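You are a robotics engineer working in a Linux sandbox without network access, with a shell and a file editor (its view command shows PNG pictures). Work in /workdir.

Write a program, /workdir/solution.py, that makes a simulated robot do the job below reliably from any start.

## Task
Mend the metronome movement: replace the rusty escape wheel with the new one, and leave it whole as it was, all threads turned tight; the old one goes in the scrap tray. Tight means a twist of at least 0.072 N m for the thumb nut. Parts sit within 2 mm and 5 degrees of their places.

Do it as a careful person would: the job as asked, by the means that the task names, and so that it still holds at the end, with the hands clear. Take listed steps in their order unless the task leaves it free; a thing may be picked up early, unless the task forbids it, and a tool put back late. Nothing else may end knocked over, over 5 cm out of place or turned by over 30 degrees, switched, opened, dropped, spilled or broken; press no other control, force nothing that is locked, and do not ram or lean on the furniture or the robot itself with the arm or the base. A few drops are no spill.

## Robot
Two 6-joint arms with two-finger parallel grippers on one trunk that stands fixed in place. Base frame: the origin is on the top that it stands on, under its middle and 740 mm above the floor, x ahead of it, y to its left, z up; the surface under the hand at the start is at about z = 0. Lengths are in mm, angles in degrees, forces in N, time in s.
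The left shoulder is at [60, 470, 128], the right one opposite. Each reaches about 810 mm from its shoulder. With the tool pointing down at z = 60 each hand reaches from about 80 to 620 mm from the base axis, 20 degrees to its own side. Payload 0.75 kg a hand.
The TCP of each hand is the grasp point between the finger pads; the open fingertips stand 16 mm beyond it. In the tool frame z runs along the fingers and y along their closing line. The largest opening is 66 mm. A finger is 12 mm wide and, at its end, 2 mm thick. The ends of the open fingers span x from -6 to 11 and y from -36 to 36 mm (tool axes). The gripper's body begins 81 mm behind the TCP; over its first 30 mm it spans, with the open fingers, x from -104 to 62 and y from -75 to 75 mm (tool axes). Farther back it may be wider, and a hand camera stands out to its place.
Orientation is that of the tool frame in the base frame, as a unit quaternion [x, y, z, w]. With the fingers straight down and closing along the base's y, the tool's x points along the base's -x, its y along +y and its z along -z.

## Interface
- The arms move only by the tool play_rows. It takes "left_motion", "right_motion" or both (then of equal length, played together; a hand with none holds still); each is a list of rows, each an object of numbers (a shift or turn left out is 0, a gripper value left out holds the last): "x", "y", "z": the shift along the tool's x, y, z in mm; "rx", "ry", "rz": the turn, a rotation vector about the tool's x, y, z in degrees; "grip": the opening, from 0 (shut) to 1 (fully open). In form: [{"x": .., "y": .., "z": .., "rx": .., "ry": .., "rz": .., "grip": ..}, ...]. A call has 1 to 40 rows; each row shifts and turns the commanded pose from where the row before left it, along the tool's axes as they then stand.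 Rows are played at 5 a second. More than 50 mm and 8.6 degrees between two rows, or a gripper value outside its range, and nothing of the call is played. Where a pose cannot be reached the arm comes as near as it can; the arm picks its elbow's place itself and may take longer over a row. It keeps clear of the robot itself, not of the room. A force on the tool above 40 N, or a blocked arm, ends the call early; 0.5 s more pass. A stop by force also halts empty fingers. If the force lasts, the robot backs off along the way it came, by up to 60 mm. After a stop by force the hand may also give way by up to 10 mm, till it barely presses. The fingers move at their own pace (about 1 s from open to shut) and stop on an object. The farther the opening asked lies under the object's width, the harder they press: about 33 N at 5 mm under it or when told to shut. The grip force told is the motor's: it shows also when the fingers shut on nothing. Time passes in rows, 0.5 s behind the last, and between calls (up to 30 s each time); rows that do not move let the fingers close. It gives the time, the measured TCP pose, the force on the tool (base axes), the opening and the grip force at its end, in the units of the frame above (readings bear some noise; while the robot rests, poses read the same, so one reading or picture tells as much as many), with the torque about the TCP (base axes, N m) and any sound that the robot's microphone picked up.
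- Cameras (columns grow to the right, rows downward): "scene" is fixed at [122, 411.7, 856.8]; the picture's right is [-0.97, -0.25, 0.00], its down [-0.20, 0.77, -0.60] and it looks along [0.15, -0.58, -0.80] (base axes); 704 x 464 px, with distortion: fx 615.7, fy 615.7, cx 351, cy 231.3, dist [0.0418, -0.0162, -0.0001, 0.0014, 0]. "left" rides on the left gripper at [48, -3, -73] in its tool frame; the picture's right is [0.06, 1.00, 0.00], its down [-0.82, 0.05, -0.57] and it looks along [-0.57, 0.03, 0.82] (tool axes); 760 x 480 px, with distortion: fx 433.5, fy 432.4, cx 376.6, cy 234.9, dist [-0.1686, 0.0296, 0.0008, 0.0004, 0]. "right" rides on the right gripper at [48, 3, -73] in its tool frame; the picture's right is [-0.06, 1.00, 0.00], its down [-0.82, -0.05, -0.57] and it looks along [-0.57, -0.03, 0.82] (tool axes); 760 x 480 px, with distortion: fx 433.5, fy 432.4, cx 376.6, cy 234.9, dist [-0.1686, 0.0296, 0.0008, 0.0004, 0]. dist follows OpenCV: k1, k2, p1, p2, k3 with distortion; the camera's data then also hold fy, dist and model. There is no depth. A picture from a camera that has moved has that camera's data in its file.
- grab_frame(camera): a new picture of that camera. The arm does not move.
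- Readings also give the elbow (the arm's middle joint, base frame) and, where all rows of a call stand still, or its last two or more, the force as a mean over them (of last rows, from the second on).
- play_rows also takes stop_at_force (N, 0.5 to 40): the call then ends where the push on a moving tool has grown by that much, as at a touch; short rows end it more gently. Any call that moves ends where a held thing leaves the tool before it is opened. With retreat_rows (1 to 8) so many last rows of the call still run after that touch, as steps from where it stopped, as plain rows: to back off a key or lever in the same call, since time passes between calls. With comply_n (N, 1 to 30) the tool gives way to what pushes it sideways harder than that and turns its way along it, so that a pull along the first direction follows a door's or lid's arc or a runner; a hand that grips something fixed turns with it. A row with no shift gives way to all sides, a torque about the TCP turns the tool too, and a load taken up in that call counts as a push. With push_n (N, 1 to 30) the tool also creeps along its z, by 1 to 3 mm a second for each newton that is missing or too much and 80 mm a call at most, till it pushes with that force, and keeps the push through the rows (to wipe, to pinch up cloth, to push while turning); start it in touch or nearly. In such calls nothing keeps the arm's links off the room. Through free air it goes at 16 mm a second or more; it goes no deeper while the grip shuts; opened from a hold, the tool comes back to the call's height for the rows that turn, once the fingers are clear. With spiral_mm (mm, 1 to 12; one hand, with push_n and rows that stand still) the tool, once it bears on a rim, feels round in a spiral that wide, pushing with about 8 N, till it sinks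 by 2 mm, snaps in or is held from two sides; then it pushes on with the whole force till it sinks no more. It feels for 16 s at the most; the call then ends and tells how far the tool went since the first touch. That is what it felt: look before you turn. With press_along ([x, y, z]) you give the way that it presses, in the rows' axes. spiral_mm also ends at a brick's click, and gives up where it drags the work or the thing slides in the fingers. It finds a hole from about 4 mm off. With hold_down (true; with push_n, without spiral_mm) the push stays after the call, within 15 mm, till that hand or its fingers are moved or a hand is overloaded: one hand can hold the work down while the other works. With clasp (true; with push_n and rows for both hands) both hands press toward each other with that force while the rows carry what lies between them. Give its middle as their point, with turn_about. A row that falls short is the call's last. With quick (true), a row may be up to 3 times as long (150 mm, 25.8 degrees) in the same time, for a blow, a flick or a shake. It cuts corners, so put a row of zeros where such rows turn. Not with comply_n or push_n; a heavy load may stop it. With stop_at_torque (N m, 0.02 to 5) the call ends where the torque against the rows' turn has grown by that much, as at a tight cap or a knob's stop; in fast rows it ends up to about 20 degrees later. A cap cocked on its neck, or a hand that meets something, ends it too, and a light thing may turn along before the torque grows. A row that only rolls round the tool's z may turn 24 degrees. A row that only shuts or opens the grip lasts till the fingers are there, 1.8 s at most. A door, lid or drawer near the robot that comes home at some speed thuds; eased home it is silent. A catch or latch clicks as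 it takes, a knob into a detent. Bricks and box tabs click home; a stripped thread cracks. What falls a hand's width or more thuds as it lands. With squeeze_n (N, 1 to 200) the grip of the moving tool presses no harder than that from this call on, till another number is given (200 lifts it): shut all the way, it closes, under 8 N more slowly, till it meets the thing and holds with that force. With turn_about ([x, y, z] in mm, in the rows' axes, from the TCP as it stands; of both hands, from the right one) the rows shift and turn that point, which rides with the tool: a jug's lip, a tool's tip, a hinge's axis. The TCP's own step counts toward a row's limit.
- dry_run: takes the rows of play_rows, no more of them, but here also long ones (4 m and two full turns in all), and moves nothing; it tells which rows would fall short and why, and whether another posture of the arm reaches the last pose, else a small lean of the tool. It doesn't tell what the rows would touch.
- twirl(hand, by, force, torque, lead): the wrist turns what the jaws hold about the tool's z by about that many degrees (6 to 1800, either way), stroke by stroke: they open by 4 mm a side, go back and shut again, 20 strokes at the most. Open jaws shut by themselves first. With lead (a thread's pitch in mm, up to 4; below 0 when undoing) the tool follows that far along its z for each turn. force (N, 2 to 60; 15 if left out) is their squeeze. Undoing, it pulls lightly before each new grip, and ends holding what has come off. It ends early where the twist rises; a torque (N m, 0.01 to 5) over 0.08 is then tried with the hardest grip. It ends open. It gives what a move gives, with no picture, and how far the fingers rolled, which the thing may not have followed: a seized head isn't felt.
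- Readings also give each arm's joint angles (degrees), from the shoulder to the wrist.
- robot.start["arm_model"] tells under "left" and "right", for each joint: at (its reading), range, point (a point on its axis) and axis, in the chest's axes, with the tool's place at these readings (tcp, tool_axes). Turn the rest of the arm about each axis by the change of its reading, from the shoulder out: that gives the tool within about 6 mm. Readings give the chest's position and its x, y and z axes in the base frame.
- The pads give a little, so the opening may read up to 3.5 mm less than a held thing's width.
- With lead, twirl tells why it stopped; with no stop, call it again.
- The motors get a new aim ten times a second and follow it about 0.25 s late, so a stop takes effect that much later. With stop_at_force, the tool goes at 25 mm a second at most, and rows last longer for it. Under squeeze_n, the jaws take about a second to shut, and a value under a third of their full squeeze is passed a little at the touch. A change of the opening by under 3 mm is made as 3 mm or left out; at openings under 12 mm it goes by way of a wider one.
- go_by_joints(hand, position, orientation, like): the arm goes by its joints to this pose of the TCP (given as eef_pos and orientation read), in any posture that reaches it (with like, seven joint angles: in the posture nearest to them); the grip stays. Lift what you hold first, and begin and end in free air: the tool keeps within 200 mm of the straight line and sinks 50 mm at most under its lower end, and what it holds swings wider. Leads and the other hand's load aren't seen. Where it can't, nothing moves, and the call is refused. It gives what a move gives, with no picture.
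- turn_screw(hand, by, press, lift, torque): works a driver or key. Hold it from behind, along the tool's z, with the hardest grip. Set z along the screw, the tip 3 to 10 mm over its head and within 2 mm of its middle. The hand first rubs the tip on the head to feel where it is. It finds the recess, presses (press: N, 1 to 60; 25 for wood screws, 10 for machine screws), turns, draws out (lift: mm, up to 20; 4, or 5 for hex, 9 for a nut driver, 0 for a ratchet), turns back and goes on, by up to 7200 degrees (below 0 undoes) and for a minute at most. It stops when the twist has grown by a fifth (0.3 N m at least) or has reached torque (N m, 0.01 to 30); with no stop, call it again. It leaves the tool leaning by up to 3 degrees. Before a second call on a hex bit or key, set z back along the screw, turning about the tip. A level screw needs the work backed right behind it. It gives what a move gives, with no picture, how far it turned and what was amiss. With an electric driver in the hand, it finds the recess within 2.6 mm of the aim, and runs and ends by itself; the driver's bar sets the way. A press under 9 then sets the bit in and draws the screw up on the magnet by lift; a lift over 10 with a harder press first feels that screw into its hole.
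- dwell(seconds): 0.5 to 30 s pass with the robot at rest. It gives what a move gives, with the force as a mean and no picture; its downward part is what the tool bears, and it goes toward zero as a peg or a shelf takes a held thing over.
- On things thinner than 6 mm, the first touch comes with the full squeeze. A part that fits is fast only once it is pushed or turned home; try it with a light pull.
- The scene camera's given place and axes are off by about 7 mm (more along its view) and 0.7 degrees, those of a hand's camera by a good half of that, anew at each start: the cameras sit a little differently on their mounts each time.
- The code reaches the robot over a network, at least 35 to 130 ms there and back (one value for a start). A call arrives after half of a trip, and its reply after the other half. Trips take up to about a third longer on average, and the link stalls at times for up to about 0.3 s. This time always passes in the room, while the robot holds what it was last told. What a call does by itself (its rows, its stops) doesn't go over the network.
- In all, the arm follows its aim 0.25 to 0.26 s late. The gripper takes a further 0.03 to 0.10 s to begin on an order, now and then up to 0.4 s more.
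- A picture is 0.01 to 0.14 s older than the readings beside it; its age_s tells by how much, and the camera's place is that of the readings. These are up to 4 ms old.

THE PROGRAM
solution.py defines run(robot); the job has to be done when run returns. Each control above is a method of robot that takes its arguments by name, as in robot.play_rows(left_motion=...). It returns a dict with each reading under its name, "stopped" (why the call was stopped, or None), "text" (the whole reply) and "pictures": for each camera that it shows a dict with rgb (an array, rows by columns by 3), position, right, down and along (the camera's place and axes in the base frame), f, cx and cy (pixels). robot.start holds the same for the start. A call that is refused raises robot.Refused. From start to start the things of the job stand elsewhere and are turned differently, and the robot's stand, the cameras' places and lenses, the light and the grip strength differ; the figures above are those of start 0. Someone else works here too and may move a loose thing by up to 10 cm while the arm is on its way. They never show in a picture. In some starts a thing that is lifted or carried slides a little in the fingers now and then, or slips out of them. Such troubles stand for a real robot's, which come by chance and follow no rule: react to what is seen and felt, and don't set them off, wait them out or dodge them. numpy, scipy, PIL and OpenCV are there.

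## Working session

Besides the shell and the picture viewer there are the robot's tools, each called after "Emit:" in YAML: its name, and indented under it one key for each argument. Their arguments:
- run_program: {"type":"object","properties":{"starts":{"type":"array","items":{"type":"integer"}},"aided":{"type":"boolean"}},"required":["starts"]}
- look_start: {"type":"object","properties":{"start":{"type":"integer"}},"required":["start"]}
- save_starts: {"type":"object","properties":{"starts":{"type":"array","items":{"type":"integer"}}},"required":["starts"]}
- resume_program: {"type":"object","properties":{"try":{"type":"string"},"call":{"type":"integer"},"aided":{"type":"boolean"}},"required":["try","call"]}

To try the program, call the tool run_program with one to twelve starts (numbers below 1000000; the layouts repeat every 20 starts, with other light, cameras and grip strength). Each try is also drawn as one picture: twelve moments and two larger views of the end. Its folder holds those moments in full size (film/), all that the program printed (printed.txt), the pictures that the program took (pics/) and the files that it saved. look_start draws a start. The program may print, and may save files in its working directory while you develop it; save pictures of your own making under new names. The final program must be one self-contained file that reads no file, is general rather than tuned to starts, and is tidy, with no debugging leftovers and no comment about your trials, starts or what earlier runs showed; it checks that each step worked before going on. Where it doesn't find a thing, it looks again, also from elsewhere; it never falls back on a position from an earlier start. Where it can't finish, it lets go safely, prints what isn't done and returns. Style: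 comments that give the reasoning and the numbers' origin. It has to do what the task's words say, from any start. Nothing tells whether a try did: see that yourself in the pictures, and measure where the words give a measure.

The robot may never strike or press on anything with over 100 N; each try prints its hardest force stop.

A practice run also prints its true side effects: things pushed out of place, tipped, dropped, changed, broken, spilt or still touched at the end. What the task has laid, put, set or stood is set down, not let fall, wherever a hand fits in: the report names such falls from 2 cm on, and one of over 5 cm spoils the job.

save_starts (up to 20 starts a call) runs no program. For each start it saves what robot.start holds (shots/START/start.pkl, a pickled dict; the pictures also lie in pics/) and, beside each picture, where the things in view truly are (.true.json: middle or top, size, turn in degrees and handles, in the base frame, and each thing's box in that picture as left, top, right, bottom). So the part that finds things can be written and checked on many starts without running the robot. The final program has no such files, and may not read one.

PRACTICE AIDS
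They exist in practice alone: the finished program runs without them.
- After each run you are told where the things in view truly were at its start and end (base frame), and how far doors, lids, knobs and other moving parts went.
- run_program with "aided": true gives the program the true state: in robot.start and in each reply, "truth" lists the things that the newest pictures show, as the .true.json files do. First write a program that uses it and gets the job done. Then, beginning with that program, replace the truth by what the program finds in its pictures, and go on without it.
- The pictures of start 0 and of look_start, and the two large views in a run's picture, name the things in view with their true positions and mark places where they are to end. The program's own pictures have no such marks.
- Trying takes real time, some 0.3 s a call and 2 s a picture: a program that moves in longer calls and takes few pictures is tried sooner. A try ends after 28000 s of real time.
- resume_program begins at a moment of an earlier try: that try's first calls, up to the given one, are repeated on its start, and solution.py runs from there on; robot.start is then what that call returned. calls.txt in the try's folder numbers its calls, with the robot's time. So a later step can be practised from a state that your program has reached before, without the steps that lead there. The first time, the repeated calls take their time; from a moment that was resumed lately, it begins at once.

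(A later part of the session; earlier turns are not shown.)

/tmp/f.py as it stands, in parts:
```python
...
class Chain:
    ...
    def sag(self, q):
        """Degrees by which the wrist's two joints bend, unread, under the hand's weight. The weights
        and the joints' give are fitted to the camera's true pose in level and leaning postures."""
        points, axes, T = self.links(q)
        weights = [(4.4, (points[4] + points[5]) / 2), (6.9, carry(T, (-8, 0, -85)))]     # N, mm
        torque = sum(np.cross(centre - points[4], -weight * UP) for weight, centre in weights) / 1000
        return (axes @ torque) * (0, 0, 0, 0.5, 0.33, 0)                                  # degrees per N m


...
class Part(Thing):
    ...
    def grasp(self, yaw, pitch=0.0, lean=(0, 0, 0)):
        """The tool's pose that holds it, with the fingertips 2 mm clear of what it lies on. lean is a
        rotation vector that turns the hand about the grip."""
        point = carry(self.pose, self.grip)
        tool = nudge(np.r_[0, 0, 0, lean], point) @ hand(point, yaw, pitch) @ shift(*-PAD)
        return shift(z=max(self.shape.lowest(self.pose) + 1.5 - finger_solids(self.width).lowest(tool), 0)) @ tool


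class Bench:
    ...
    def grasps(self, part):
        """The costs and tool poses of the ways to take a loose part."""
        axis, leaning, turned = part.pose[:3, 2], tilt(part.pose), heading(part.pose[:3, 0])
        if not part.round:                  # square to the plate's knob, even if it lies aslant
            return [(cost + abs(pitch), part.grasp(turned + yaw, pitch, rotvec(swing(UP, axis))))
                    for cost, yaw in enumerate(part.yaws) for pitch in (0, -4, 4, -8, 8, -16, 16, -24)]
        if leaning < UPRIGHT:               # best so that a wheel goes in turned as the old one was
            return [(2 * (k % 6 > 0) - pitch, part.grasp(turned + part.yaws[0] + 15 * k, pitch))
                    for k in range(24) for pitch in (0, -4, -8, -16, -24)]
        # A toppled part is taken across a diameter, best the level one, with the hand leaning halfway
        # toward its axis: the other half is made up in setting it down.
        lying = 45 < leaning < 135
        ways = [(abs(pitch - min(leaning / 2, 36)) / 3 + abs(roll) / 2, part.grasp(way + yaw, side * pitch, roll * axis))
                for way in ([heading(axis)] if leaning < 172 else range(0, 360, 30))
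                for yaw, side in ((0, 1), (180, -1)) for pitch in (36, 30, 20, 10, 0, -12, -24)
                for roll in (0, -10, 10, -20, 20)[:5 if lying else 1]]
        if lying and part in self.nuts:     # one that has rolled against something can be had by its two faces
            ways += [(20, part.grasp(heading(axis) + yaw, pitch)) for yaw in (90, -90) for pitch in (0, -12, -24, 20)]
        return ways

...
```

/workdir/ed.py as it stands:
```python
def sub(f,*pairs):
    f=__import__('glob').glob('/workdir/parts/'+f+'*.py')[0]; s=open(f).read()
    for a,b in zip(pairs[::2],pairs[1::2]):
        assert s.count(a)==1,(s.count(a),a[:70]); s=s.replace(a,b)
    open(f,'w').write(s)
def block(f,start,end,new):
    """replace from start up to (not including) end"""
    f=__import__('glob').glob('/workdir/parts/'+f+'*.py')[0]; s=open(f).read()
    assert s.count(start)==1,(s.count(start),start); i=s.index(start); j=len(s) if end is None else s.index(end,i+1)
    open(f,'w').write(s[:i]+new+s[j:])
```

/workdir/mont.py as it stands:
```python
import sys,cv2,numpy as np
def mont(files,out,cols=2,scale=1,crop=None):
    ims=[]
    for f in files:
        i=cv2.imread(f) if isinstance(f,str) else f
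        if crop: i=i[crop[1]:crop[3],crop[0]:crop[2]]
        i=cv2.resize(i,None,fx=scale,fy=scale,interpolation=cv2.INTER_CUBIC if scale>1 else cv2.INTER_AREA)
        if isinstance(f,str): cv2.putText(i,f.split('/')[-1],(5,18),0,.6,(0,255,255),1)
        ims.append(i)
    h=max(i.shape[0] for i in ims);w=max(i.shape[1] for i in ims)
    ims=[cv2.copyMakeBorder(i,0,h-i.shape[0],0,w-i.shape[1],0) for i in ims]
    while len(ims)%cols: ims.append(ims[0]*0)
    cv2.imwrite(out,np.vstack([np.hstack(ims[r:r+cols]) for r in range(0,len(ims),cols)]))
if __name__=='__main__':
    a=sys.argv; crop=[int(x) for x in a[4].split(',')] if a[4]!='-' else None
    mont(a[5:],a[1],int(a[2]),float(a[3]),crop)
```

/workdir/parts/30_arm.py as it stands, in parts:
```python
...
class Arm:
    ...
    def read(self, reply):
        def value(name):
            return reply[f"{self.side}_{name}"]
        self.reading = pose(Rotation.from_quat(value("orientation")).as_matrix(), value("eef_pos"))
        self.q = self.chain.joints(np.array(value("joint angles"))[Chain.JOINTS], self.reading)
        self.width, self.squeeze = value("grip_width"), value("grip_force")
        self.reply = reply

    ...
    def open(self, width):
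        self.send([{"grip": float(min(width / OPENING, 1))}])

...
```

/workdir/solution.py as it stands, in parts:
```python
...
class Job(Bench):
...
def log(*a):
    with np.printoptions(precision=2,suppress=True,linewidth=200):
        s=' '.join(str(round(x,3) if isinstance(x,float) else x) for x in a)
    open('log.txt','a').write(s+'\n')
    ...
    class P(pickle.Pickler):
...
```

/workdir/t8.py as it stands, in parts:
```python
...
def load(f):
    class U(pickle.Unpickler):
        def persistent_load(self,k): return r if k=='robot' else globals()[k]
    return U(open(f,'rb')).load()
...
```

```bash
cd /workdir && python - <<'E'
from ed import *
sub('30','''under the hand's weight. The weights
        and the joints' give are fitted to the camera's true pose in level and leaning postures."""''','''under the hand's weight. The weights
        are estimates, and the joints' give is fitted to the camera's pose over many postures."""''')
sub('50','''        ways = [(abs(pitch - min(leaning / 2, 36)) / 3 + abs(roll) / 2, part.grasp(way + yaw, side * pitch, roll * axis))
''','''        halfway = min(leaning / 2, 36)
        ways = [(abs(pitch - halfway) / 3 + abs(roll) / 2, part.grasp(way + yaw, side * pitch, roll * axis))
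''')
E
python final.py /tmp/f.py; python build.py
```

```text
undefined set()
unused {None, 'run', '_'}
unused attrs set()
lines 1949 long []
```

Emit:
run_program:
  starts: [72,73,74,75,76,77,78,79,80,84,86,89]
  aided: false

```text
start 72: the program ran to its end; ended at 1553 s after 763 calls; force stops 0; side effects: none; picture: runs/039_start72/film.png
truly, at the start (base frame, mm): spring barrel middle [300.0, 90.0, 45.0], turned -90.0 degrees; front plate middle [300.0, 70.0, 66.0], turned -90.0 degrees; thumb nut middle [279.0, 108.0, 66.0], turned -90.0 degrees; thumb nut middle [321.0, 108.0, 66.0], turned -90.0 degrees; thumb nut middle [281.0, 31.0, 66.0], turned -90.0 degrees; rusty escape wheel middle [304.0, 51.0, 45.0], turned -90.0 degrees; scrap tray top [380.0, -65.0, 17.0], turned -90.0 degrees; movement frame middle [300.0, 70.0, 41.0], turned -90.0 degrees; metronome case middle [388.0, -192.0, 58.0], turned 0.0 degrees; metronome workboard middle [335.0, 70.0, 13.0], turned -90.0 degrees; scrap tray middle [380.0, -65.0, 23.0], turned -90.0 degrees; metronome leaflet middle [597.0, 57.0, 133.0], turned -90.0 degrees
truly, at the end (base frame, mm): spring barrel middle [300.0, 90.0, 45.0], turned -90.0 degrees; front plate middle [301.0, 68.0, 66.0], turned -90.0 degrees; thumb nut middle [279.0, 108.0, 66.0], turned 112.0 degrees; thumb nut middle [321.0, 107.0, 66.0], turned -39.0 degrees; thumb nut middle [281.0, 31.0, 66.0], turned 28.0 degrees; rusty escape wheel middle [365.0, -40.0, 29.0], turned 113.0 degrees; scrap tray top [381.0, -66.0, 17.0], turned -90.0 degrees; metronome case middle [388.0, -192.0, 58.0], turned 0.0 degrees; teal t-shirt middle [308.0, -581.0, 32.0], its own corners (two of the hem, then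 the upper outer ends) [[229.0, -585.0, 1.0], [301.0, -577.0, 1.0], [358.0, -679.0, 1.0], [253.0, -504.0, 1.0]], the middle of its top edge [392.0, -603.0, 5.0], 20% lying open; movement frame middle [300.0, 70.0, 41.0], turned -90.0 degrees; metronome workboard middle [335.0, 70.0, 13.0], turned -90.0 degrees; scrap tray middle [381.0, -66.0, 23.0], turned -90.0 degrees; metronome leaflet middle [597.0, 57.0, 133.0], turned -90.0 degrees
Trying again: something is in the hand's way.
The movement is mended.

start 73: the program ran to its end; ended at 1647 s after 821 calls; force stops 0; side effects: none; picture: runs/039_start73/film.png
truly, at the start (base frame, mm): spring barrel middle [300.0, 90.0, 45.0], turned -90.0 degrees; centre wheel middle [294.0, 67.0, 45.0], turned -90.0 degrees; new wheel middle [249.0, -49.0, 25.0], turned 103.0 degrees; front plate middle [300.0, 70.0, 66.0], turned -90.0 degrees; thumb nut middle [279.0, 108.0, 66.0], turned -90.0 degrees; thumb nut middle [321.0, 108.0, 66.0], turned -90.0 degrees; thumb nut middle [281.0, 31.0, 66.0], turned -90.0 degrees; rusty escape wheel middle [304.0, 51.0, 45.0], turned -90.0 degrees; scrap tray top [367.0, -69.0, 17.0], turned -174.0 degrees; metronome case middle [388.0, -192.0, 58.0], turned 0.0 degrees; scrap tray middle [367.0, -69.0, 23.0], turned -174.0 degrees; movement frame middle [300.0, 70.0, 41.0], turned -90.0 degrees; metronome workboard middle [335.0, 70.0, 13.0], turned -90.0 degrees; metronome leaflet middle [612.0, 156.0, 133.0], turned -88.0 degrees
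truly, at the end (base frame, mm): spring barrel middle [301.0, 89.0, 45.0], turned -90.0 degrees; centre wheel middle [295.0, 66.0, 45.0], turned -90.0 degrees; front plate middle [300.0, 69.0, 66.0], turned -90.0 degrees; thumb nut middle [280.0, 107.0, 66.0], turned -54.0 degrees; thumb nut middle [322.0, 107.0, 66.0], turned -100.0 degrees; thumb nut middle [281.0, 30.0, 66.0], turned 12.0 degrees; rusty escape wheel middle [361.0, -55.0, 25.0], turned -153.0 degrees; scrap tray top [367.0, -69.0, 17.0], turned -174.0 degrees; metronome case middle [388.0, -192.0, 58.0], turned 0.0 degrees; teal t-shirt middle [308.0, -581.0, 32.0], its own corners (two of the hem, then the upper outer ends) [[229.0, -585.0, 1.0], [301.0, -577.0, 1.0], [358.0, -679.0, 1.0], [253.0, -504.0, 1.0]], the middle of its top edge [392.0, -603.0, 5.0], 20% lying open; movement frame middle [301.0, 69.0, 41.0], turned -90.0 degrees; metronome workboard middle [335.0, 70.0, 13.0], turned -90.0 degrees; scrap tray middle [367.0, -69.0, 23.0], turned -174.0 degrees; metronome leaflet middle [612.0, 156.0, 133.0], turned -88.0 degrees
Trying again: thumb nut 2 is not where it was.
The movement is mended.

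start 74: the program ran to its end; ended at 1519 s after 754 calls; force stops 0; side effects: none; picture: runs/039_start74/film.png
truly, at the start (base frame, mm): spring barrel middle [300.0, 90.0, 45.0], turned -90.0 degrees; centre wheel middle [294.0, 67.0, 45.0], turned -90.0 degrees; new wheel middle [198.0, -80.0, 25.0], turned -76.0 degrees; front plate middle [300.0, 70.0, 66.0], turned -90.0 degrees; thumb nut middle [279.0, 108.0, 66.0], turned -90.0 degrees; thumb nut middle [321.0, 108.0, 66.0], turned -90.0 degrees; thumb nut middle [281.0, 31.0, 66.0], turned -90.0 degrees; rusty escape wheel middle [304.0, 51.0, 45.0], turned -90.0 degrees; scrap tray top [380.0, -65.0, 17.0], turned -90.0 degrees; metronome case middle [387.0, -192.0, 58.0], turned 0.0 degrees; scrap tray middle [380.0, -65.0, 23.0], turned -90.0 degrees; movement frame middle [300.0, 70.0, 41.0], turned -90.0 degrees; metronome workboard middle [335.0, 70.0, 13.0], turned -90.0 degrees; metronome leaflet middle [606.0, 72.0, 133.0], turned -89.0 degrees
truly, at the end (base frame, mm): spring barrel middle [300.0, 89.0, 45.0], turned -90.0 degrees; centre wheel middle [294.0, 66.0, 45.0], turned -90.0 degrees; front plate middle [301.0, 68.0, 66.0], turned -90.0 degrees; thumb nut middle [279.0, 107.0, 66.0], turned 119.0 degrees; thumb nut middle [321.0, 107.0, 66.0], turned -88.0 degrees; thumb nut middle [281.0, 30.0, 66.0], turned -3.0 degrees; rusty escape wheel middle [395.0, -40.0, 29.0], turned -106.0 degrees; scrap tray top [381.0, -66.0, 17.0], turned -90.0 degrees; metronome case middle [388.0, -192.0, 58.0], turned 0.0 degrees; teal t-shirt middle [308.0, -581.0, 32.0], its own corners (two of the hem, then the upper outer ends) [[229.0, -585.0, 1.0], [301.0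, -577.0, 1.0], [357.0, -679.0, 1.0], [253.0, -504.0, 1.0]], the middle of its top edge [392.0, -603.0, 5.0], 20% lying open; movement frame middle [300.0, 69.0, 41.0], turned -90.0 degrees; metronome workboard middle [335.0, 70.0, 13.0], turned -90.0 degrees; scrap tray middle [381.0, -66.0, 23.0], turned -90.0 degrees; metronome leaflet middle [606.0, 72.0, 133.0], turned -89.0 degrees
The movement is mended.

start 75: the program ran to its end; ended at 1677 s after 789 calls; force stops 0; side effects: none; picture: runs/039_start75/film.png
truly, at the start (base frame, mm): spring barrel middle [300.0, 90.0, 45.0], turned -90.0 degrees; new wheel middle [211.0, -92.0, 25.0], turned -39.0 degrees; front plate middle [300.0, 70.0, 66.0], turned -90.0 degrees; thumb nut middle [279.0, 108.0, 66.0], turned -90.0 degrees; thumb nut middle [321.0, 108.0, 66.0], turned -90.0 degrees; thumb nut middle [281.0, 31.0, 66.0], turned -90.0 degrees; rusty escape wheel middle [304.0, 51.0, 45.0], turned -90.0 degrees; scrap tray top [380.0, -65.0, 17.0], turned -90.0 degrees; metronome case middle [387.0, -192.0, 58.0], turned 0.0 degrees; scrap tray middle [380.0, -65.0, 23.0], turned -90.0 degrees; movement frame middle [300.0, 70.0, 41.0], turned -90.0 degrees; metronome workboard middle [335.0, 70.0, 13.0], turned -90.0 degrees; metronome leaflet middle [609.0, 27.0, 133.0], turned -92.0 degrees
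truly, at the end (base frame, mm): spring barrel middle [300.0, 89.0, 45.0], turned -90.0 degrees; front plate middle [301.0, 68.0, 66.0], turned -90.0 degrees; thumb nut middle [280.0, 107.0, 66.0], turned 76.0 degrees; thumb nut middle [322.0, 107.0, 66.0], turned 7.0 degrees; thumb nut middle [281.0, 30.0, 66.0], turned 106.0 degrees; rusty escape wheel middle [366.0, -43.0, 29.0], turned -86.0 degrees; scrap tray top [380.0, -65.0, 17.0], turned -90.0 degrees; metronome case middle [388.0, -192.0, 58.0], turned 0.0 degrees; teal t-shirt middle [308.0, -581.0, 32.0], its own corners (two of the hem, then the upper outer ends) [[229.0, -585.0, 1.0], [301.0, -577.0, 1.0], [357.0, -679.0, 1.0], [253.0, -504.0, 1.0]], the middle of its top edge [392.0, -603.0, 5.0], 20% lying open; movement frame middle [300.0, 69.0, 41.0], turned -90.0 degrees; metronome workboard middle [335.0, 70.0, 13.0], turned -90.0 degrees; scrap tray middle [380.0, -65.0, 23.0], turned -90.0 degrees
Trying again: the new wheel is not where it was.
The movement is mended.

start 76: the program ran to its end; ended at 1496 s after 752 calls; force stops 0; side effects: none; picture: runs/039_start76/film.png
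truly, at the start (base frame, mm): spring barrel middle [300.0, 90.0, 45.0], turned -90.0 degrees; new wheel middle [216.0, -46.0, 25.0], turned 60.0 degrees; front plate middle [300.0, 70.0, 66.0], turned -90.0 degrees; thumb nut middle [279.0, 108.0, 66.0], turned -90.0 degrees; thumb nut middle [321.0, 108.0, 66.0], turned -90.0 degrees; thumb nut middle [281.0, 31.0, 66.0], turned -90.0 degrees; rusty escape wheel middle [304.0, 51.0, 45.0], turned -90.0 degrees; scrap tray top [380.0, -65.0, 17.0], turned -90.0 degrees; metronome case middle [387.0, -192.0, 58.0], turned 0.0 degrees; scrap tray middle [380.0, -65.0, 23.0], turned -90.0 degrees; movement frame middle [300.0, 70.0, 41.0], turned -90.0 degrees; metronome workboard middle [335.0, 70.0, 13.0], turned -90.0 degrees; metronome leaflet middle [611.0, 69.0, 133.0], turned -90.0 degrees
truly, at the end (base frame, mm): new wheel middle [303.0, 51.0, 45.0], turned 86.0 degrees; front plate middle [299.0, 70.0, 66.0], turned -91.0 degrees; thumb nut middle [279.0, 108.0, 66.0], turned 135.0 degrees; thumb nut middle [321.0, 107.0, 66.0], turned -35.0 degrees; thumb nut middle [280.0, 31.0, 66.0], turned 114.0 degrees; rusty escape wheel middle [365.0, -39.0, 29.0], turned -86.0 degrees; scrap tray top [380.0, -65.0, 17.0], turned -90.0 degrees; metronome case middle [388.0, -192.0, 58.0], turned 0.0 degrees; teal t-shirt middle [308.0, -581.0, 32.0], its own corners (two of the hem, then the upper outer ends) [[229.0, -585.0, 1.0], [301.0, -577.0, 1.0], [357.0, -679.0, 1.0], [253.0, -504.0, 1.0]], the middle of its top edge [392.0, -603.0, 5.0], 20% lying open; movement frame middle [299.0, 70.0, 41.0], turned -91.0 degrees; metronome workboard middle [335.0, 70.0, 13.0], turned -90.0 degrees; scrap tray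 middle [380.0, -65.0, 23.0], turned -90.0 degrees; metronome leaflet middle [611.0, 69.0, 133.0], turned -90.0 degrees
The movement is mended.

start 77: the program ran to its end; ended at 1755 s after 855 calls; force stops 0; side effects: none; picture: runs/039_start77/film.png
truly, at the start (base frame, mm): spring barrel middle [300.0, -10.0, 45.0], turned -90.0 degrees; centre wheel middle [294.0, -33.0, 45.0], turned -90.0 degrees; new wheel middle [243.0, -151.0, 25.0], turned -89.0 degrees; front plate middle [300.0, -30.0, 66.0], turned -90.0 degrees; thumb nut middle [279.0, 8.0, 66.0], turned -90.0 degrees; thumb nut middle [321.0, 8.0, 66.0], turned -90.0 degrees; thumb nut middle [281.0, -69.0, 66.0], turned -90.0 degrees; rusty escape wheel middle [304.0, -49.0, 45.0], turned -90.0 degrees; scrap tray top [362.0, -159.0, 17.0], turned 177.0 degrees; movement frame middle [300.0, -30.0, 41.0], turned -90.0 degrees; metronome case middle [388.0, -292.0, 58.0], turned 0.0 degrees; metronome workboard middle [335.0, -30.0, 13.0], turned -90.0 degrees; scrap tray middle [362.0, -159.0, 23.0], turned 177.0 degrees; metronome leaflet middle [612.0, -46.0, 133.0], turned -88.0 degrees
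truly, at the end (base frame, mm): spring barrel middle [297.0, -11.0, 45.0], turned -88.0 degrees; centre wheel middle [292.0, -35.0, 45.0], turned -88.0 degrees; new wheel middle [303.0, -50.0, 45.0], turned -177.0 degrees; front plate middle [298.0, -32.0, 66.0], turned -88.0 degrees; thumb nut middle [276.0, 6.0, 66.0], turned -158.0 degrees; thumb nut middle [318.0, 7.0, 66.0], turned 154.0 degrees; thumb nut middle [280.0, -71.0, 66.0], turned -17.0 degrees; rusty escape wheel middle [361.0, -162.0, 29.0], turned -90.0 degrees; scrap tray top [362.0, -158.0, 17.0], turned 177.0 degrees; metronome case middle [388.0, -292.0, 58.0], turned 0.0 degrees; scrap tray middle [362.0, -158.0, 23.0], turned 177.0 degrees; movement frame middle [298.0, -31.0, 41.0], turned -88.0 degrees; white plug middle [295.0, 621.0, 6.0], turned 165.0 degrees; white plug middle [255.0, 621.0, 6.0], turned 121.0 degrees; metronome workboard middle [335.0, -30.0, 13.0], turned -90.0 degrees; teal t-shirt middle [308.0, -681.0, 32.0], its own corners (two of the hem, then the upper outer ends) [[229.0, -685.0, 1.0], [301.0, -677.0, 1.0], [358.0, -779.0, 1.0], [254.0, -604.0, 1.0]], the middle of its top edge [392.0, -703.0, 5.0], 20% lying open
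The movement is mended.

start 78: the program ran to its end; ended at 1791 s after 900 calls; force stops 0; side effects: none; picture: runs/039_start78/film.png
truly, at the start (base frame, mm): spring barrel middle [300.0, -10.0, 45.0], turned -90.0 degrees; new wheel middle [209.0, -167.0, 25.0], turned 16.0 degrees; front plate middle [300.0, -30.0, 66.0], turned -90.0 degrees; thumb nut middle [279.0, 8.0, 66.0], turned -90.0 degrees; thumb nut middle [321.0, 8.0, 66.0], turned -90.0 degrees; thumb nut middle [281.0, -69.0, 66.0], turned -90.0 degrees; rusty escape wheel middle [304.0, -49.0, 45.0], turned -90.0 degrees; scrap tray top [380.0, -165.0, 17.0], turned -90.0 degrees; metronome case middle [387.0, -292.0, 58.0], turned 0.0 degrees; movement frame middle [300.0, -30.0, 41.0], turned -90.0 degrees; metronome workboard middle [335.0, -30.0, 13.0], turned -90.0 degrees; scrap tray middle [380.0, -165.0, 23.0], turned -90.0 degrees; metronome leaflet middle [607.0, -74.0, 133.0], turned -90.0 degrees; teal t-shirt middle [308.0, -681.0, 32.0], its own corners (two of the hem, then the upper outer ends) [[229.0, -685.0, 1.0], [301.0, -677.0, 1.0], [357.0, -779.0, 1.0], [253.0, -604.0, 1.0]], the middle of its top edge [392.0, -703.0, 5.0], 20% lying open
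truly, at the end (base frame, mm): spring barrel middle [300.0, -11.0, 45.0], turned -90.0 degrees; front plate middle [301.0, -31.0, 66.0], turned -90.0 degrees; thumb nut middle [279.0, 7.0, 66.0], turned 69.0 degrees; thumb nut middle [321.0, 7.0, 66.0], turned 97.0 degrees; thumb nut middle [281.0, -70.0, 66.0], turned -11.0 degrees; rusty escape wheel middle [380.0, -170.0, 29.0], turned -87.0 degrees; scrap tray top [380.0, -165.0, 17.0], turned -90.0 degrees; metronome case middle [388.0, -292.0, 58.0], turned 0.0 degrees; scrap tray middle [380.0, -165.0, 23.0], turned -90.0 degrees; movement frame middle [300.0, -31.0, 41.0], turned -90.0 degrees; metronome workboard middle [335.0, -30.0, 13.0], turned -90.0 degrees; teal t-shirt middle [308.0, -681.0, 32.0], its own corners (two of the hem, then the upper outer ends) [[229.0, -685.0, 1.0], [301.0, -677.0, 1.0], [357.0, -779.0, 1.0], [253.0, -604.0, 1.0]], the middle of its top edge [392.0, -703.0, 5.0], 20% lying open; metronome leaflet middle [607.0, -74.0, 133.0], turned -90.0 degrees
Trying again: thumb nut 3 is not where it was.
The movement is mended.

start 79: the program ran to its end; ended at 1564 s after 769 calls; force stops 0; side effects: none; picture: runs/039_start79/film.png
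truly, at the start (base frame, mm): spring barrel middle [300.0, 90.0, 45.0], turned -90.0 degrees; new wheel middle [205.0, 33.0, 25.0], turned 127.0 degrees; front plate middle [300.0, 70.0, 66.0], turned -90.0 degrees; thumb nut middle [279.0, 108.0, 66.0], turned -90.0 degrees; thumb nut middle [321.0, 108.0, 66.0], turned -90.0 degrees; thumb nut middle [281.0, 31.0, 66.0], turned -90.0 degrees; rusty escape wheel middle [304.0, 51.0, 45.0], turned -90.0 degrees; scrap tray top [380.0, -65.0, 17.0], turned -90.0 degrees; scrap tray middle [380.0, -65.0, 23.0], turned -90.0 degrees; metronome case middle [387.0, -192.0, 58.0], turned 0.0 degrees; movement frame middle [300.0, 70.0, 41.0], turned -90.0 degrees; metronome workboard middle [335.0, 70.0, 13.0], turned -90.0 degrees; metronome leaflet middle [618.0, 66.0, 133.0], turned -90.0 degrees
truly, at the end (base frame, mm): spring barrel middle [300.0, 90.0, 45.0], turned -90.0 degrees; front plate middle [300.0, 69.0, 66.0], turned -90.0 degrees; thumb nut middle [279.0, 108.0, 66.0], turned 107.0 degrees; thumb nut middle [321.0, 108.0, 66.0], turned -35.0 degrees; thumb nut middle [281.0, 31.0, 66.0], turned 44.0 degrees; rusty escape wheel middle [363.0, -35.0, 29.0], turned 153.0 degrees; scrap tray top [380.0, -64.0, 17.0], turned -90.0 degrees; metronome case middle [388.0, -192.0, 58.0], turned 0.0 degrees; teal t-shirt middle [308.0, -581.0, 32.0], its own corners (two of the hem, then the upper outer ends) [[229.0, -585.0, 1.0], [301.0, -577.0, 1.0], [357.0, -679.0, 1.0], [253.0, -504.0, 1.0]], the middle of its top edge [392.0, -603.0, 5.0], 20% lying open; movement frame middle [300.0, 70.0, 41.0], turned -90.0 degrees; metronome workboard middle [335.0, 70.0, 13.0], turned -90.0 degrees; scrap tray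 middle [380.0, -64.0, 23.0], turned -90.0 degrees; metronome leaflet middle [618.0, 66.0, 133.0], turned -90.0 degrees
The movement is mended.

start 80: the program ran to its end; ended at 1667 s after 799 calls; force stops 0; side effects: none; picture: runs/039_start80/film.png
truly, at the start (base frame, mm): spring barrel middle [300.0, -10.0, 45.0], turned -90.0 degrees; centre wheel middle [294.0, -33.0, 45.0], turned -90.0 degrees; new wheel middle [181.0, -59.0, 12.0], turned -10.0 degrees; front plate middle [300.0, -30.0, 66.0], turned -90.0 degrees; thumb nut middle [279.0, 8.0, 66.0], turned -90.0 degrees; thumb nut middle [321.0, 8.0, 66.0], turned -90.0 degrees; thumb nut middle [281.0, -69.0, 66.0], turned -90.0 degrees; rusty escape wheel middle [304.0, -49.0, 45.0], turned -90.0 degrees; scrap tray top [380.0, -165.0, 17.0], turned -90.0 degrees; metronome case middle [387.0, -292.0, 58.0], turned 0.0 degrees; scrap tray middle [380.0, -165.0, 23.0], turned -90.0 degrees; movement frame middle [300.0, -30.0, 41.0], turned -90.0 degrees; metronome workboard middle [335.0, -30.0, 13.0], turned -90.0 degrees; metronome leaflet middle [613.0, -16.0, 133.0], turned -89.0 degrees
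truly, at the end (base frame, mm): spring barrel middle [297.0, -12.0, 45.0], turned -88.0 degrees; centre wheel middle [292.0, -36.0, 45.0], turned -88.0 degrees; new wheel middle [302.0, -51.0, 45.0], turned -178.0 degrees; front plate middle [297.0, -34.0, 66.0], turned -88.0 degrees; thumb nut middle [275.0, 5.0, 66.0], turned 52.0 degrees; thumb nut middle [317.0, 6.0, 66.0], turned 141.0 degrees; thumb nut middle [280.0, -72.0, 66.0], turned 24.0 degrees; rusty escape wheel middle [377.0, -166.0, 29.0], turned -85.0 degrees; scrap tray top [380.0, -165.0, 17.0], turned -90.0 degrees; metronome case middle [388.0, -292.0, 58.0], turned 0.0 degrees; scrap tray middle [380.0, -165.0, 23.0], turned -90.0 degrees; movement frame middle [297.0, -32.0, 41.0], turned -88.0 degrees; metronome workboard middle [335.0, -30.0, 13.0], turned -90.0 degrees; teal t-shirt middle [308.0, -681.0, 32.0], its own corners (two of the hem, then the upper outer ends) [[229.0, -685.0, 1.0], [301.0, -677.0, 1.0], [357.0, -779.0, 1.0], [253.0, -604.0, 1.0]], the middle of its top edge [392.0, -703.0, 5.0], 20% lying open
Trying again: thumb nut 2 is not where it was.
The movement is mended.

start 84: the program ran to its end; ended at 1425 s after 700 calls; force stops 0; side effects: none; picture: runs/039_start84/film.png
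truly, at the start (base frame, mm): spring barrel middle [300.0, 90.0, 45.0], turned -90.0 degrees; centre wheel middle [294.0, 67.0, 45.0], turned -90.0 degrees; new wheel middle [260.0, -23.0, 25.0], turned -144.0 degrees; front plate middle [300.0, 70.0, 66.0], turned -90.0 degrees; thumb nut middle [279.0, 108.0, 66.0], turned -90.0 degrees; thumb nut middle [321.0, 108.0, 66.0], turned -90.0 degrees; thumb nut middle [281.0, 31.0, 66.0], turned -90.0 degrees; rusty escape wheel middle [304.0, 51.0, 45.0], turned -90.0 degrees; scrap tray top [380.0, -65.0, 17.0], turned -90.0 degrees; metronome case middle [387.0, -192.0, 58.0], turned 0.0 degrees; scrap tray middle [380.0, -65.0, 23.0], turned -90.0 degrees; movement frame middle [300.0, 70.0, 41.0], turned -90.0 degrees; metronome workboard middle [335.0, 70.0, 13.0], turned -90.0 degrees; metronome leaflet middle [611.0, 29.0, 133.0], turned -93.0 degrees
truly, at the end (base frame, mm): spring barrel middle [300.0, 89.0, 45.0], turned -90.0 degrees; centre wheel middle [294.0, 66.0, 45.0], turned -90.0 degrees; front plate middle [301.0, 68.0, 66.0], turned -90.0 degrees; thumb nut middle [279.0, 107.0, 66.0], turned 132.0 degrees; thumb nut middle [321.0, 107.0, 66.0], turned -51.0 degrees; thumb nut middle [281.0, 30.0, 66.0], turned 83.0 degrees; rusty escape wheel middle [391.0, -33.0, 25.0], turned -97.0 degrees; scrap tray top [381.0, -66.0, 17.0], turned -90.0 degrees; metronome case middle [388.0, -192.0, 58.0], turned 0.0 degrees; teal t-shirt middle [308.0, -581.0, 32.0], its own corners (two of the hem, then the upper outer ends) [[229.0, -585.0, 1.0], [301.0, -577.0, 1.0], [357.0, -679.0, 1.0], [253.0, -504.0, 1.0]], the middle of its top edge [392.0, -603.0, 5.0], 20% lying open; movement frame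 middle [300.0, 69.0, 41.0], turned -90.0 degrees; metronome workboard middle [335.0, 70.0, 13.0], turned -90.0 degrees; scrap tray middle [381.0, -66.0, 23.0], turned -90.0 degrees
The movement is mended.

start 86: the program ran to its end; ended at 1750 s after 881 calls; force stops 0; side effects: none; picture: runs/039_start86/film.png
truly, at the start (base frame, mm): spring barrel middle [300.0, 90.0, 45.0], turned -90.0 degrees; new wheel middle [173.0, -85.0, 8.0], turned -16.0 degrees; front plate middle [300.0, 70.0, 66.0], turned -90.0 degrees; thumb nut middle [279.0, 108.0, 66.0], turned -90.0 degrees; thumb nut middle [321.0, 108.0, 66.0], turned -90.0 degrees; thumb nut middle [281.0, 31.0, 66.0], turned -90.0 degrees; rusty escape wheel middle [304.0, 51.0, 45.0], turned -90.0 degrees; scrap tray top [380.0, -65.0, 17.0], turned -90.0 degrees; metronome case middle [387.0, -192.0, 58.0], turned 0.0 degrees; scrap tray middle [380.0, -65.0, 23.0], turned -90.0 degrees; movement frame middle [300.0, 70.0, 41.0], turned -90.0 degrees; metronome workboard middle [335.0, 70.0, 13.0], turned -90.0 degrees; metronome leaflet middle [607.0, 10.0, 133.0], turned -93.0 degrees
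truly, at the end (base frame, mm): spring barrel middle [300.0, 90.0, 45.0], turned -91.0 degrees; front plate middle [300.0, 69.0, 66.0], turned -91.0 degrees; thumb nut middle [279.0, 108.0, 66.0], turned 110.0 degrees; thumb nut middle [321.0, 108.0, 66.0], turned -11.0 degrees; thumb nut middle [280.0, 31.0, 66.0], turned 37.0 degrees; rusty escape wheel middle [396.0, -42.0, 29.0], turned -107.0 degrees; scrap tray top [381.0, -66.0, 17.0], turned -90.0 degrees; metronome case middle [388.0, -192.0, 58.0], turned 0.0 degrees; teal t-shirt middle [308.0, -581.0, 32.0], its own corners (two of the hem, then the upper outer ends) [[229.0, -585.0, 1.0], [301.0, -577.0, 1.0], [357.0, -679.0, 1.0], [253.0, -504.0, 1.0]], the middle of its top edge [392.0, -603.0, 5.0], 20% lying open; movement frame middle [299.0, 70.0, 41.0], turned -91.0 degrees; metronome workboard middle [335.0, 70.0, 13.0], turned -90.0 degrees; scrap tray middle [381.0, -66.0, 23.0], turned -90.0 degrees
Trying again: thumb nut 1 is not on its pin.
The movement is mended.

start 89: the program ran to its end; ended at 1494 s after 697 calls; force stops 0; side effects: none; picture: runs/039_start89/film.png
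truly, at the start (base frame, mm): spring barrel middle [300.0, 140.0, 45.0], turned -90.0 degrees; centre wheel middle [294.0, 117.0, 45.0], turned -90.0 degrees; new wheel middle [279.0, 31.0, 25.0], turned 66.0 degrees; front plate middle [300.0, 120.0, 66.0], turned -90.0 degrees; thumb nut middle [279.0, 158.0, 66.0], turned -90.0 degrees; thumb nut middle [321.0, 158.0, 66.0], turned -90.0 degrees; thumb nut middle [281.0, 81.0, 66.0], turned -90.0 degrees; rusty escape wheel middle [304.0, 101.0, 45.0], turned -90.0 degrees; scrap tray top [364.0, -12.0, 17.0], turned 12.0 degrees; metronome case middle [387.0, -142.0, 58.0], turned 0.0 degrees; scrap tray middle [364.0, -12.0, 23.0], turned 12.0 degrees; movement frame middle [300.0, 120.0, 41.0], turned -90.0 degrees; metronome workboard middle [335.0, 120.0, 13.0], turned -90.0 degrees; metronome leaflet middle [612.0, 48.0, 133.0], turned -89.0 degrees
truly, at the end (base frame, mm): spring barrel middle [300.0, 140.0, 45.0], turned -90.0 degrees; centre wheel middle [294.0, 116.0, 45.0], turned -90.0 degrees; front plate middle [300.0, 119.0, 66.0], turned -90.0 degrees; thumb nut middle [279.0, 158.0, 66.0], turned 117.0 degrees; thumb nut middle [321.0, 158.0, 66.0], turned -51.0 degrees; thumb nut middle [281.0, 81.0, 66.0], turned -18.0 degrees; rusty escape wheel middle [363.0, -11.0, 29.0], turned -84.0 degrees; scrap tray top [364.0, -12.0, 17.0], turned 12.0 degrees; metronome case middle [388.0, -142.0, 58.0], turned 0.0 degrees; teal t-shirt middle [308.0, -531.0, 32.0], its own corners (two of the hem, then the upper outer ends) [[229.0, -535.0, 1.0], [301.0, -527.0, 1.0], [357.0, -629.0, 1.0], [253.0, -454.0, 1.0]], the middle of its top edge [392.0, -553.0, 5.0], 20% lying open; movement frame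 middle [300.0, 120.0, 41.0], turned -90.0 degrees; metronome workboard middle [335.0, 120.0, 13.0], turned -90.0 degrees; scrap tray middle [364.0, -12.0, 23.0], turned 12.0 degrees
The movement is mended.
```

```bash
cd /workdir && cp solution.py good_039.py
for d in runs/038* runs/039*; do echo -n "${d#runs/} after fit: "; sed -n '/^STEP refit thumb nut 1 1/q;p' $d/log.txt | grep "^sight" | tail -1 | grep -o "play.*" | tr '\n' ' '; echo -n " end: "; grep "^sight" $d/log.txt | tail -1 | grep -o "play.*"; done
grep -B9 -A3 "^TROUBLE" runs/039_start72/log.txt | grep -vE "^(CHECK)" | cut -c1-170; echo; grep -B14 -A14 "^TROUBLE" runs/039_start86/log.txt | grep -vE "^(CHECK)" | cut -c1-170
```

```text
038_start60 after fit: play [-0.55 -0.58 -0.01]  end: play [-0.61 -0.59 -0.07]
038_start61 after fit: play [0.01 0.56 0.04]  end: play [0.37 0.42 0.02]
038_start62 after fit: play [ 0.09 -0.38  0.11]  end: play [ 0.14 -0.19  0.11]
038_start63 after fit: play [-0.73  0.16 -0.2 ]  end: play [-0.73  0.31 -0.02]
038_start64 after fit: play [-0.17  0.28  0.03]  end: play [-0.05  0.29 -0.03]
038_start65 after fit: play [-0.33 -0.09 -0.2 ]  end: play [-0.39  0.18 -0.19]
038_start66 after fit: play [ 0.37  0.09 -0.01]  end: play [ 0.65  0.2  -0.02]
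038_start67 after fit: play [ 0.26 -0.22 -0.17]  end: play [ 0.42 -0.06 -0.24]
038_start68 after fit: play [-0.08 -0.74  0.13]  end: play [ 0.28 -0.62 -0.09]
038_start69 after fit: play [-0.43  0.37  0.02]  end: play [-0.46  0.25 -0.  ]
038_start70 after fit: play [-0.16 -0.06 -0.54]  end: play [-0.01 -0.14 -0.5 ]
038_start71 after fit: play [-0.25 -0.65 -0.21]  end: play [-0.19 -0.73 -0.02]
039_start72 after fit: play [ 0.43 -0.71 -0.09]  end: play [ 0.55 -0.65 -0.05]
039_start73 after fit: play [-0.48 -0.15  0.23]  end: play [-0.42  0.03  0.32]
039_start74 after fit: play [ 0.44 -0.78 -0.2 ]  end: play [ 0.51 -0.75 -0.12]
039_start75 after fit: play [ 0.37 -0.82  0.17]  end: play [ 0.65 -0.75 -0.03]
039_start76 after fit: play [-0.44  0.25 -0.1 ]  end: play [-0.54  0.5  -0.15]
039_start77 after fit: play [-0.31 -0.35 -0.06]  end: play [-0.38 -0.24 -0.1 ]
039_start78 after fit: play [0.56 0.4  0.22]  end: play [ 0.61  0.52 -0.03]
039_start79 after fit: play [0.   0.04 0.24]  end: play [0.01 0.3  0.43]
039_start80 after fit: play [-0.7  -0.89 -0.04]  end: play [-0.66 -0.86  0.1 ]
039_start84 after fit: play [ 0.61 -0.7  -0.09]  end: play [ 0.65 -0.77 -0.04]
039_start86 after fit: play [ 0.6 -0.2 -0.2]  end: play [ 0.63 -0.34  0.01]
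039_start89 after fit: play [ 0.23 -0.77 -0.25]  end: play [ 0.35 -0.71 -0.25]
sight 0.786 383 sigma [1.  1.  0.5 0.5] moved [0.12 0.38 0.12 0.15] play [ 0.   -0.3   0.02]
play left 3 t 791.7 pos [303.05  48.12  99.32] el 75.03 w 22.0 
play left 3 t 792.9 pos [303.85  48.32  98.92] el 75.131 w 22.0 
play left 3 t 794.2 pos [303.34  48.97  96.55] el 75.532 w 22.0 
play left 3 t 795.4 pos [302.64  50.15  96.75] el 75.527 w 22.0 
play left 3 t 796.6 pos [302.72  50.06  96.85] el 75.51 w 22.0 
play left 3 t 797.8 pos [303.15  49.06  98.55] el 75.128 w 22.0 
play left 3 t 799.0 pos [303.36  48.82  98.71] el 75.03 w 22.0 
play left 3 t 800.3 pos [303.43  48.67  98.35] el 75.015 w 22.0 
TROUBLE something is in the hand's way
STEP refit the new wheel 2 t 800.3
play left 4 t 801.7 pos [303.38  48.64 108.84] el 73.628 w 22.0 

turn thumb nut 1 -162.881 162.703 False w 13.3 13.8 [0.05, 0.04, -0.03]
play left 1 t 547.0 pos [288.83  37.08  87.6 ] el 75.629 w 22.4 
play left 6 t 548.7 pos [289.56  36.4  122.52] el 70.992 w 22.4 
play left 40 t 557.3 pos [248.83 161.69 200.72] el 95.032 w 65.6 
play left 2 t 558.3 pos [249.01 161.29 201.1 ] el 94.999 w 65.6 
snap 55 tour
play left 7 t 560.5 pos [172.34 231.19 200.97] el 114.078 w 65.6 
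snap 56 tour
spot thumb nut 1 1 [228.  58.  13.]
play left 13 t 564.0 pos [291.09  34.46 119.9 ] el 69.044 w 22.1 
play left 4 t 565.4 pos [289.66  33.31 106.31] el 71.166 w 22.1 
snap 57 m
sight 0.792 370 sigma [1.  1.  0.5 0.5] moved [0.31 0.12 0.08 0.1 ] play [ 0.12 -0.24 -0.14]
gauge thumb nut 1 0.11 82 [ 0.01  0.01  5.19  0.   -0.   -0.  ]
TROUBLE thumb nut 1 is not on its pin
STEP set_aside thumb nut 1 2 t 565.4
play left 8 t 568.0 pos [290.73  31.35 128.1 ] el 67.02 w 22.1 
play left 10 t 570.6 pos [293.9   82.07 147.36] el 78.935 w 22.1 
snap 58 m
sight 0.839 659 sigma [4.07 1.   0.5  4.01] moved [0.47 0.31 0.17 0.  ] play [ 0.11 -0.24 -0.14]
play left 7 t 573.0 pos [277.37  43.15 136.41] el 72.211 w 65.6 
snap 59 examine
play left 24 t 578.5 pos [291.6   45.03 135.75] el 71.249 w 65.6 
snap 60 examine
examined thumb nut 1 [286.94  35.41  75.  ] 0.0 0 [0. 0. 0.] 0.0 0.0 0.0
play left 13 t 587.9 pos [237.41 127.14 200.1 ] el 89.163 w 65.6 
snap 61 tour
play left 13 t 591.4 pos [279.79 -34.55 133.26] el 45.809 w 65.6 
```

```bash
cd /workdir && cat dev.py | cut -c1-200; ls runs/039_start72 | grep "^s" | tail -8
```

```text
import glob,pickle,sys,time
for f in sorted(glob.glob('/workdir/parts/[0-8]*.py')): exec(compile(open(f).read(),f,'exec'))
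from mont import mont
np.set_printoptions(precision=2,suppress=True,linewidth=200)
def log(*a): pass
def overlay(pic,items,box=None,s=2):
    box=box or (0,0,pic.width,pic.height); x0,y0,x1,y1=[int(v) for v in box]; x0=max(x0,0);y0=max(y0,0)
    im=cv2.resize(pic.rgb[y0:y1,x0:x1,::-1],None,fx=s,fy=s,interpolation=cv2.INTER_CUBIC)
    for shape,T in items:
        pts,px,n=pic.visible(shape,T)
        if len(pts)==0: continue
        g,st=pic.nearest_edges(px,n,2)
        for (u,v),a,b in zip(px,g,st):
            cv2.circle(im,(int(((u-x0+.5)*s-.5)*16),int(((v-y0+.5)*s-.5)*16)),14,(0,255,0) if b>0 and abs(a)<1 else (255,0,255),-1,cv2.LINE_AA,4)
    return im
def around(pic,point,r,s,items=()):
    c=pic.project(np.array([point],float))[0]; c=np.clip(c,r,(pic.width-r,pic.height-r)); return overlay(pic,items,(c[0]-r,c[1]-r,c[0]+r,c[1]+r),s)
def loadsnap(f):
    d=pickle.load(open(f,'rb')); rgb=cv2.imdecode(d['png'],1)
    p=Picture(dict(rgb=rgb,f=d['focal'][0],fy=d['focal'][1],cx=d['centre'][0],cy=d['centre'][1],dist=d['dist']),d['eye'],[(finger_solids(d['w']),d['tool'])])
    p.d=d; p.tool=d['tool']; p.place=d['place']; p.file=f; return p
def snaps(run,pat='*'): return [loadsnap(f) for f in sorted(glob.glob(f'/workdir/runs/{run if run[-1]!="/" else run[:-1]}{"*" if run[-1]!="/" else ""}/s[0-9]*_{pat}.pkl'))]
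def snap(run,n): return loadsnap(glob.glob('/workdir/runs/%s*/s%03d_*.pkl'%(run,n))[0])
def crop(p,box,s): return overlay(p,[],box,s)
s139_m.pkl
s140_m.pkl
s141_m.pkl
s142_m.pkl
s143_m.pkl
s144_examine.pkl
s145_examine.pkl
solution.py
```

```bash
cd /workdir && cat > v.py <<'E'
import sys,glob,pickle,re
import numpy as np
np.set_printoptions(precision=1,suppress=True,floatmode='fixed')
for run in sys.argv[1:]:
    L=open(f'runs/{run}/log.txt').read().split('\n'); last=None; step=''; ev=[]; print('==',run)
    for l in L:
        if l.startswith('STEP'): step=l[5:30]
        if l.startswith('turn'): ev.append(re.sub(r'turn thumb nut \d (\S+)\.\d+ (\S+)\.\d+ (\w)\w+ w (\S+) (\S+).*',r'\1>\2\3 g\5',l))
        if l.startswith(('blocked','rest')): ev.append(l[:5])
        m=re.match(r'snap (\d+) (\w+)',l)
        if m:
            d=pickle.load(open(f'runs/{run}/s{int(m[1]):03d}_{m[2]}.pkl','rb')); P=d['place']; v=np.array([P[0,3],P[1,3],np.degrees(np.arctan2(P[1,0],P[0,0]))])
            if last is not None and d['side']==side and step[:4]!='prep' and np.abs(v-last).max()>0.35: print(m[1],step,v-last,prev)
            last=v; side=d['side']; prev=ev; ev=[]
E
python v.py 039_start80 039_start77 038_start60 038_start61
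```

```text
== 039_start80
45 set_aside thumb nut 2 1 t [-1.1 -0.8  1.0] ['-162>162F g24.3']
46 set_aside thumb nut 2 1 t [-0.6 -0.3  0.7] ['-162>162F g14.8']
50 set_aside thumb nut 2 1 t [-0.6 -0.5  0.7] ['-162>162F g14.2']
68 set_aside thumb nut 1 1 t [-0.4 -0.2  0.0] ['-162>162F g15.3']
69 set_aside thumb nut 1 1 t [0.4 0.1 0.0] ['-162>162F g14.3']
164 refit thumb nut 3 1 t 144 [ 0.3 -0.4 -0.3] ['162>-162F g24.8']
== 039_start77
21 set_aside thumb nut 3 1 t [-0.0  0.5 -0.0] []
46 set_aside thumb nut 2 1 t [-0.5 -0.2  0.4] ['-163>162F g15.2']
109 refit the front plate 1 t [-0.4 -0.4 -0.1] []
112 refit the front plate 1 t [ 0.9  0.5 -0.1] ['rest ']
151 refit thumb nut 2 1 t 119 [-0.4 -0.1  0.1] ['163>-162F g25.5']
152 refit thumb nut 3 1 t 147 [-0.1 -0.3  0.6] ['162>-148T g24.4']
== 038_start60
35 set_aside thumb nut 3 1 t [-0.1 -0.4  0.1] []
45 set_aside thumb nut 2 1 t [-0.4 -0.4  0.5] ['-162>162F g14.1']
151 refit thumb nut 2 1 t 124 [-0.6 -0.4  0.7] ['162>-162F g25.7']
152 refit thumb nut 2 1 t 124 [-0.9 -0.9  1.0] ['163>-162F g26.2']
153 refit thumb nut 3 1 t 145 [-0.6 -0.3  0.6] ['162>-160T g25.5']
== 038_start61
35 set_aside thumb nut 2 1 t [-0.5  0.5 -0.0] ['-162>162F g15.2']
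45 set_aside thumb nut 2 1 t [-0.2 -0.4 -0.1] []
58 set_aside thumb nut 1 1 t [-0.1  0.4  0.0] []
96 refit the front plate 1 t [ 0.2  0.4 -0.3] ['rest ']
113 refit thumb nut 2 1 t 110 [-0.6  0.4 -0.7] ['162>-125T g26.1']
125 refit thumb nut 2 1 t 110 [-0.4  0.3  0.1] ['162>-162F g24.1']
139 refit thumb nut 3 1 t 130 [-0.0  0.4  0.0] ['162>-162F g24.5']
```

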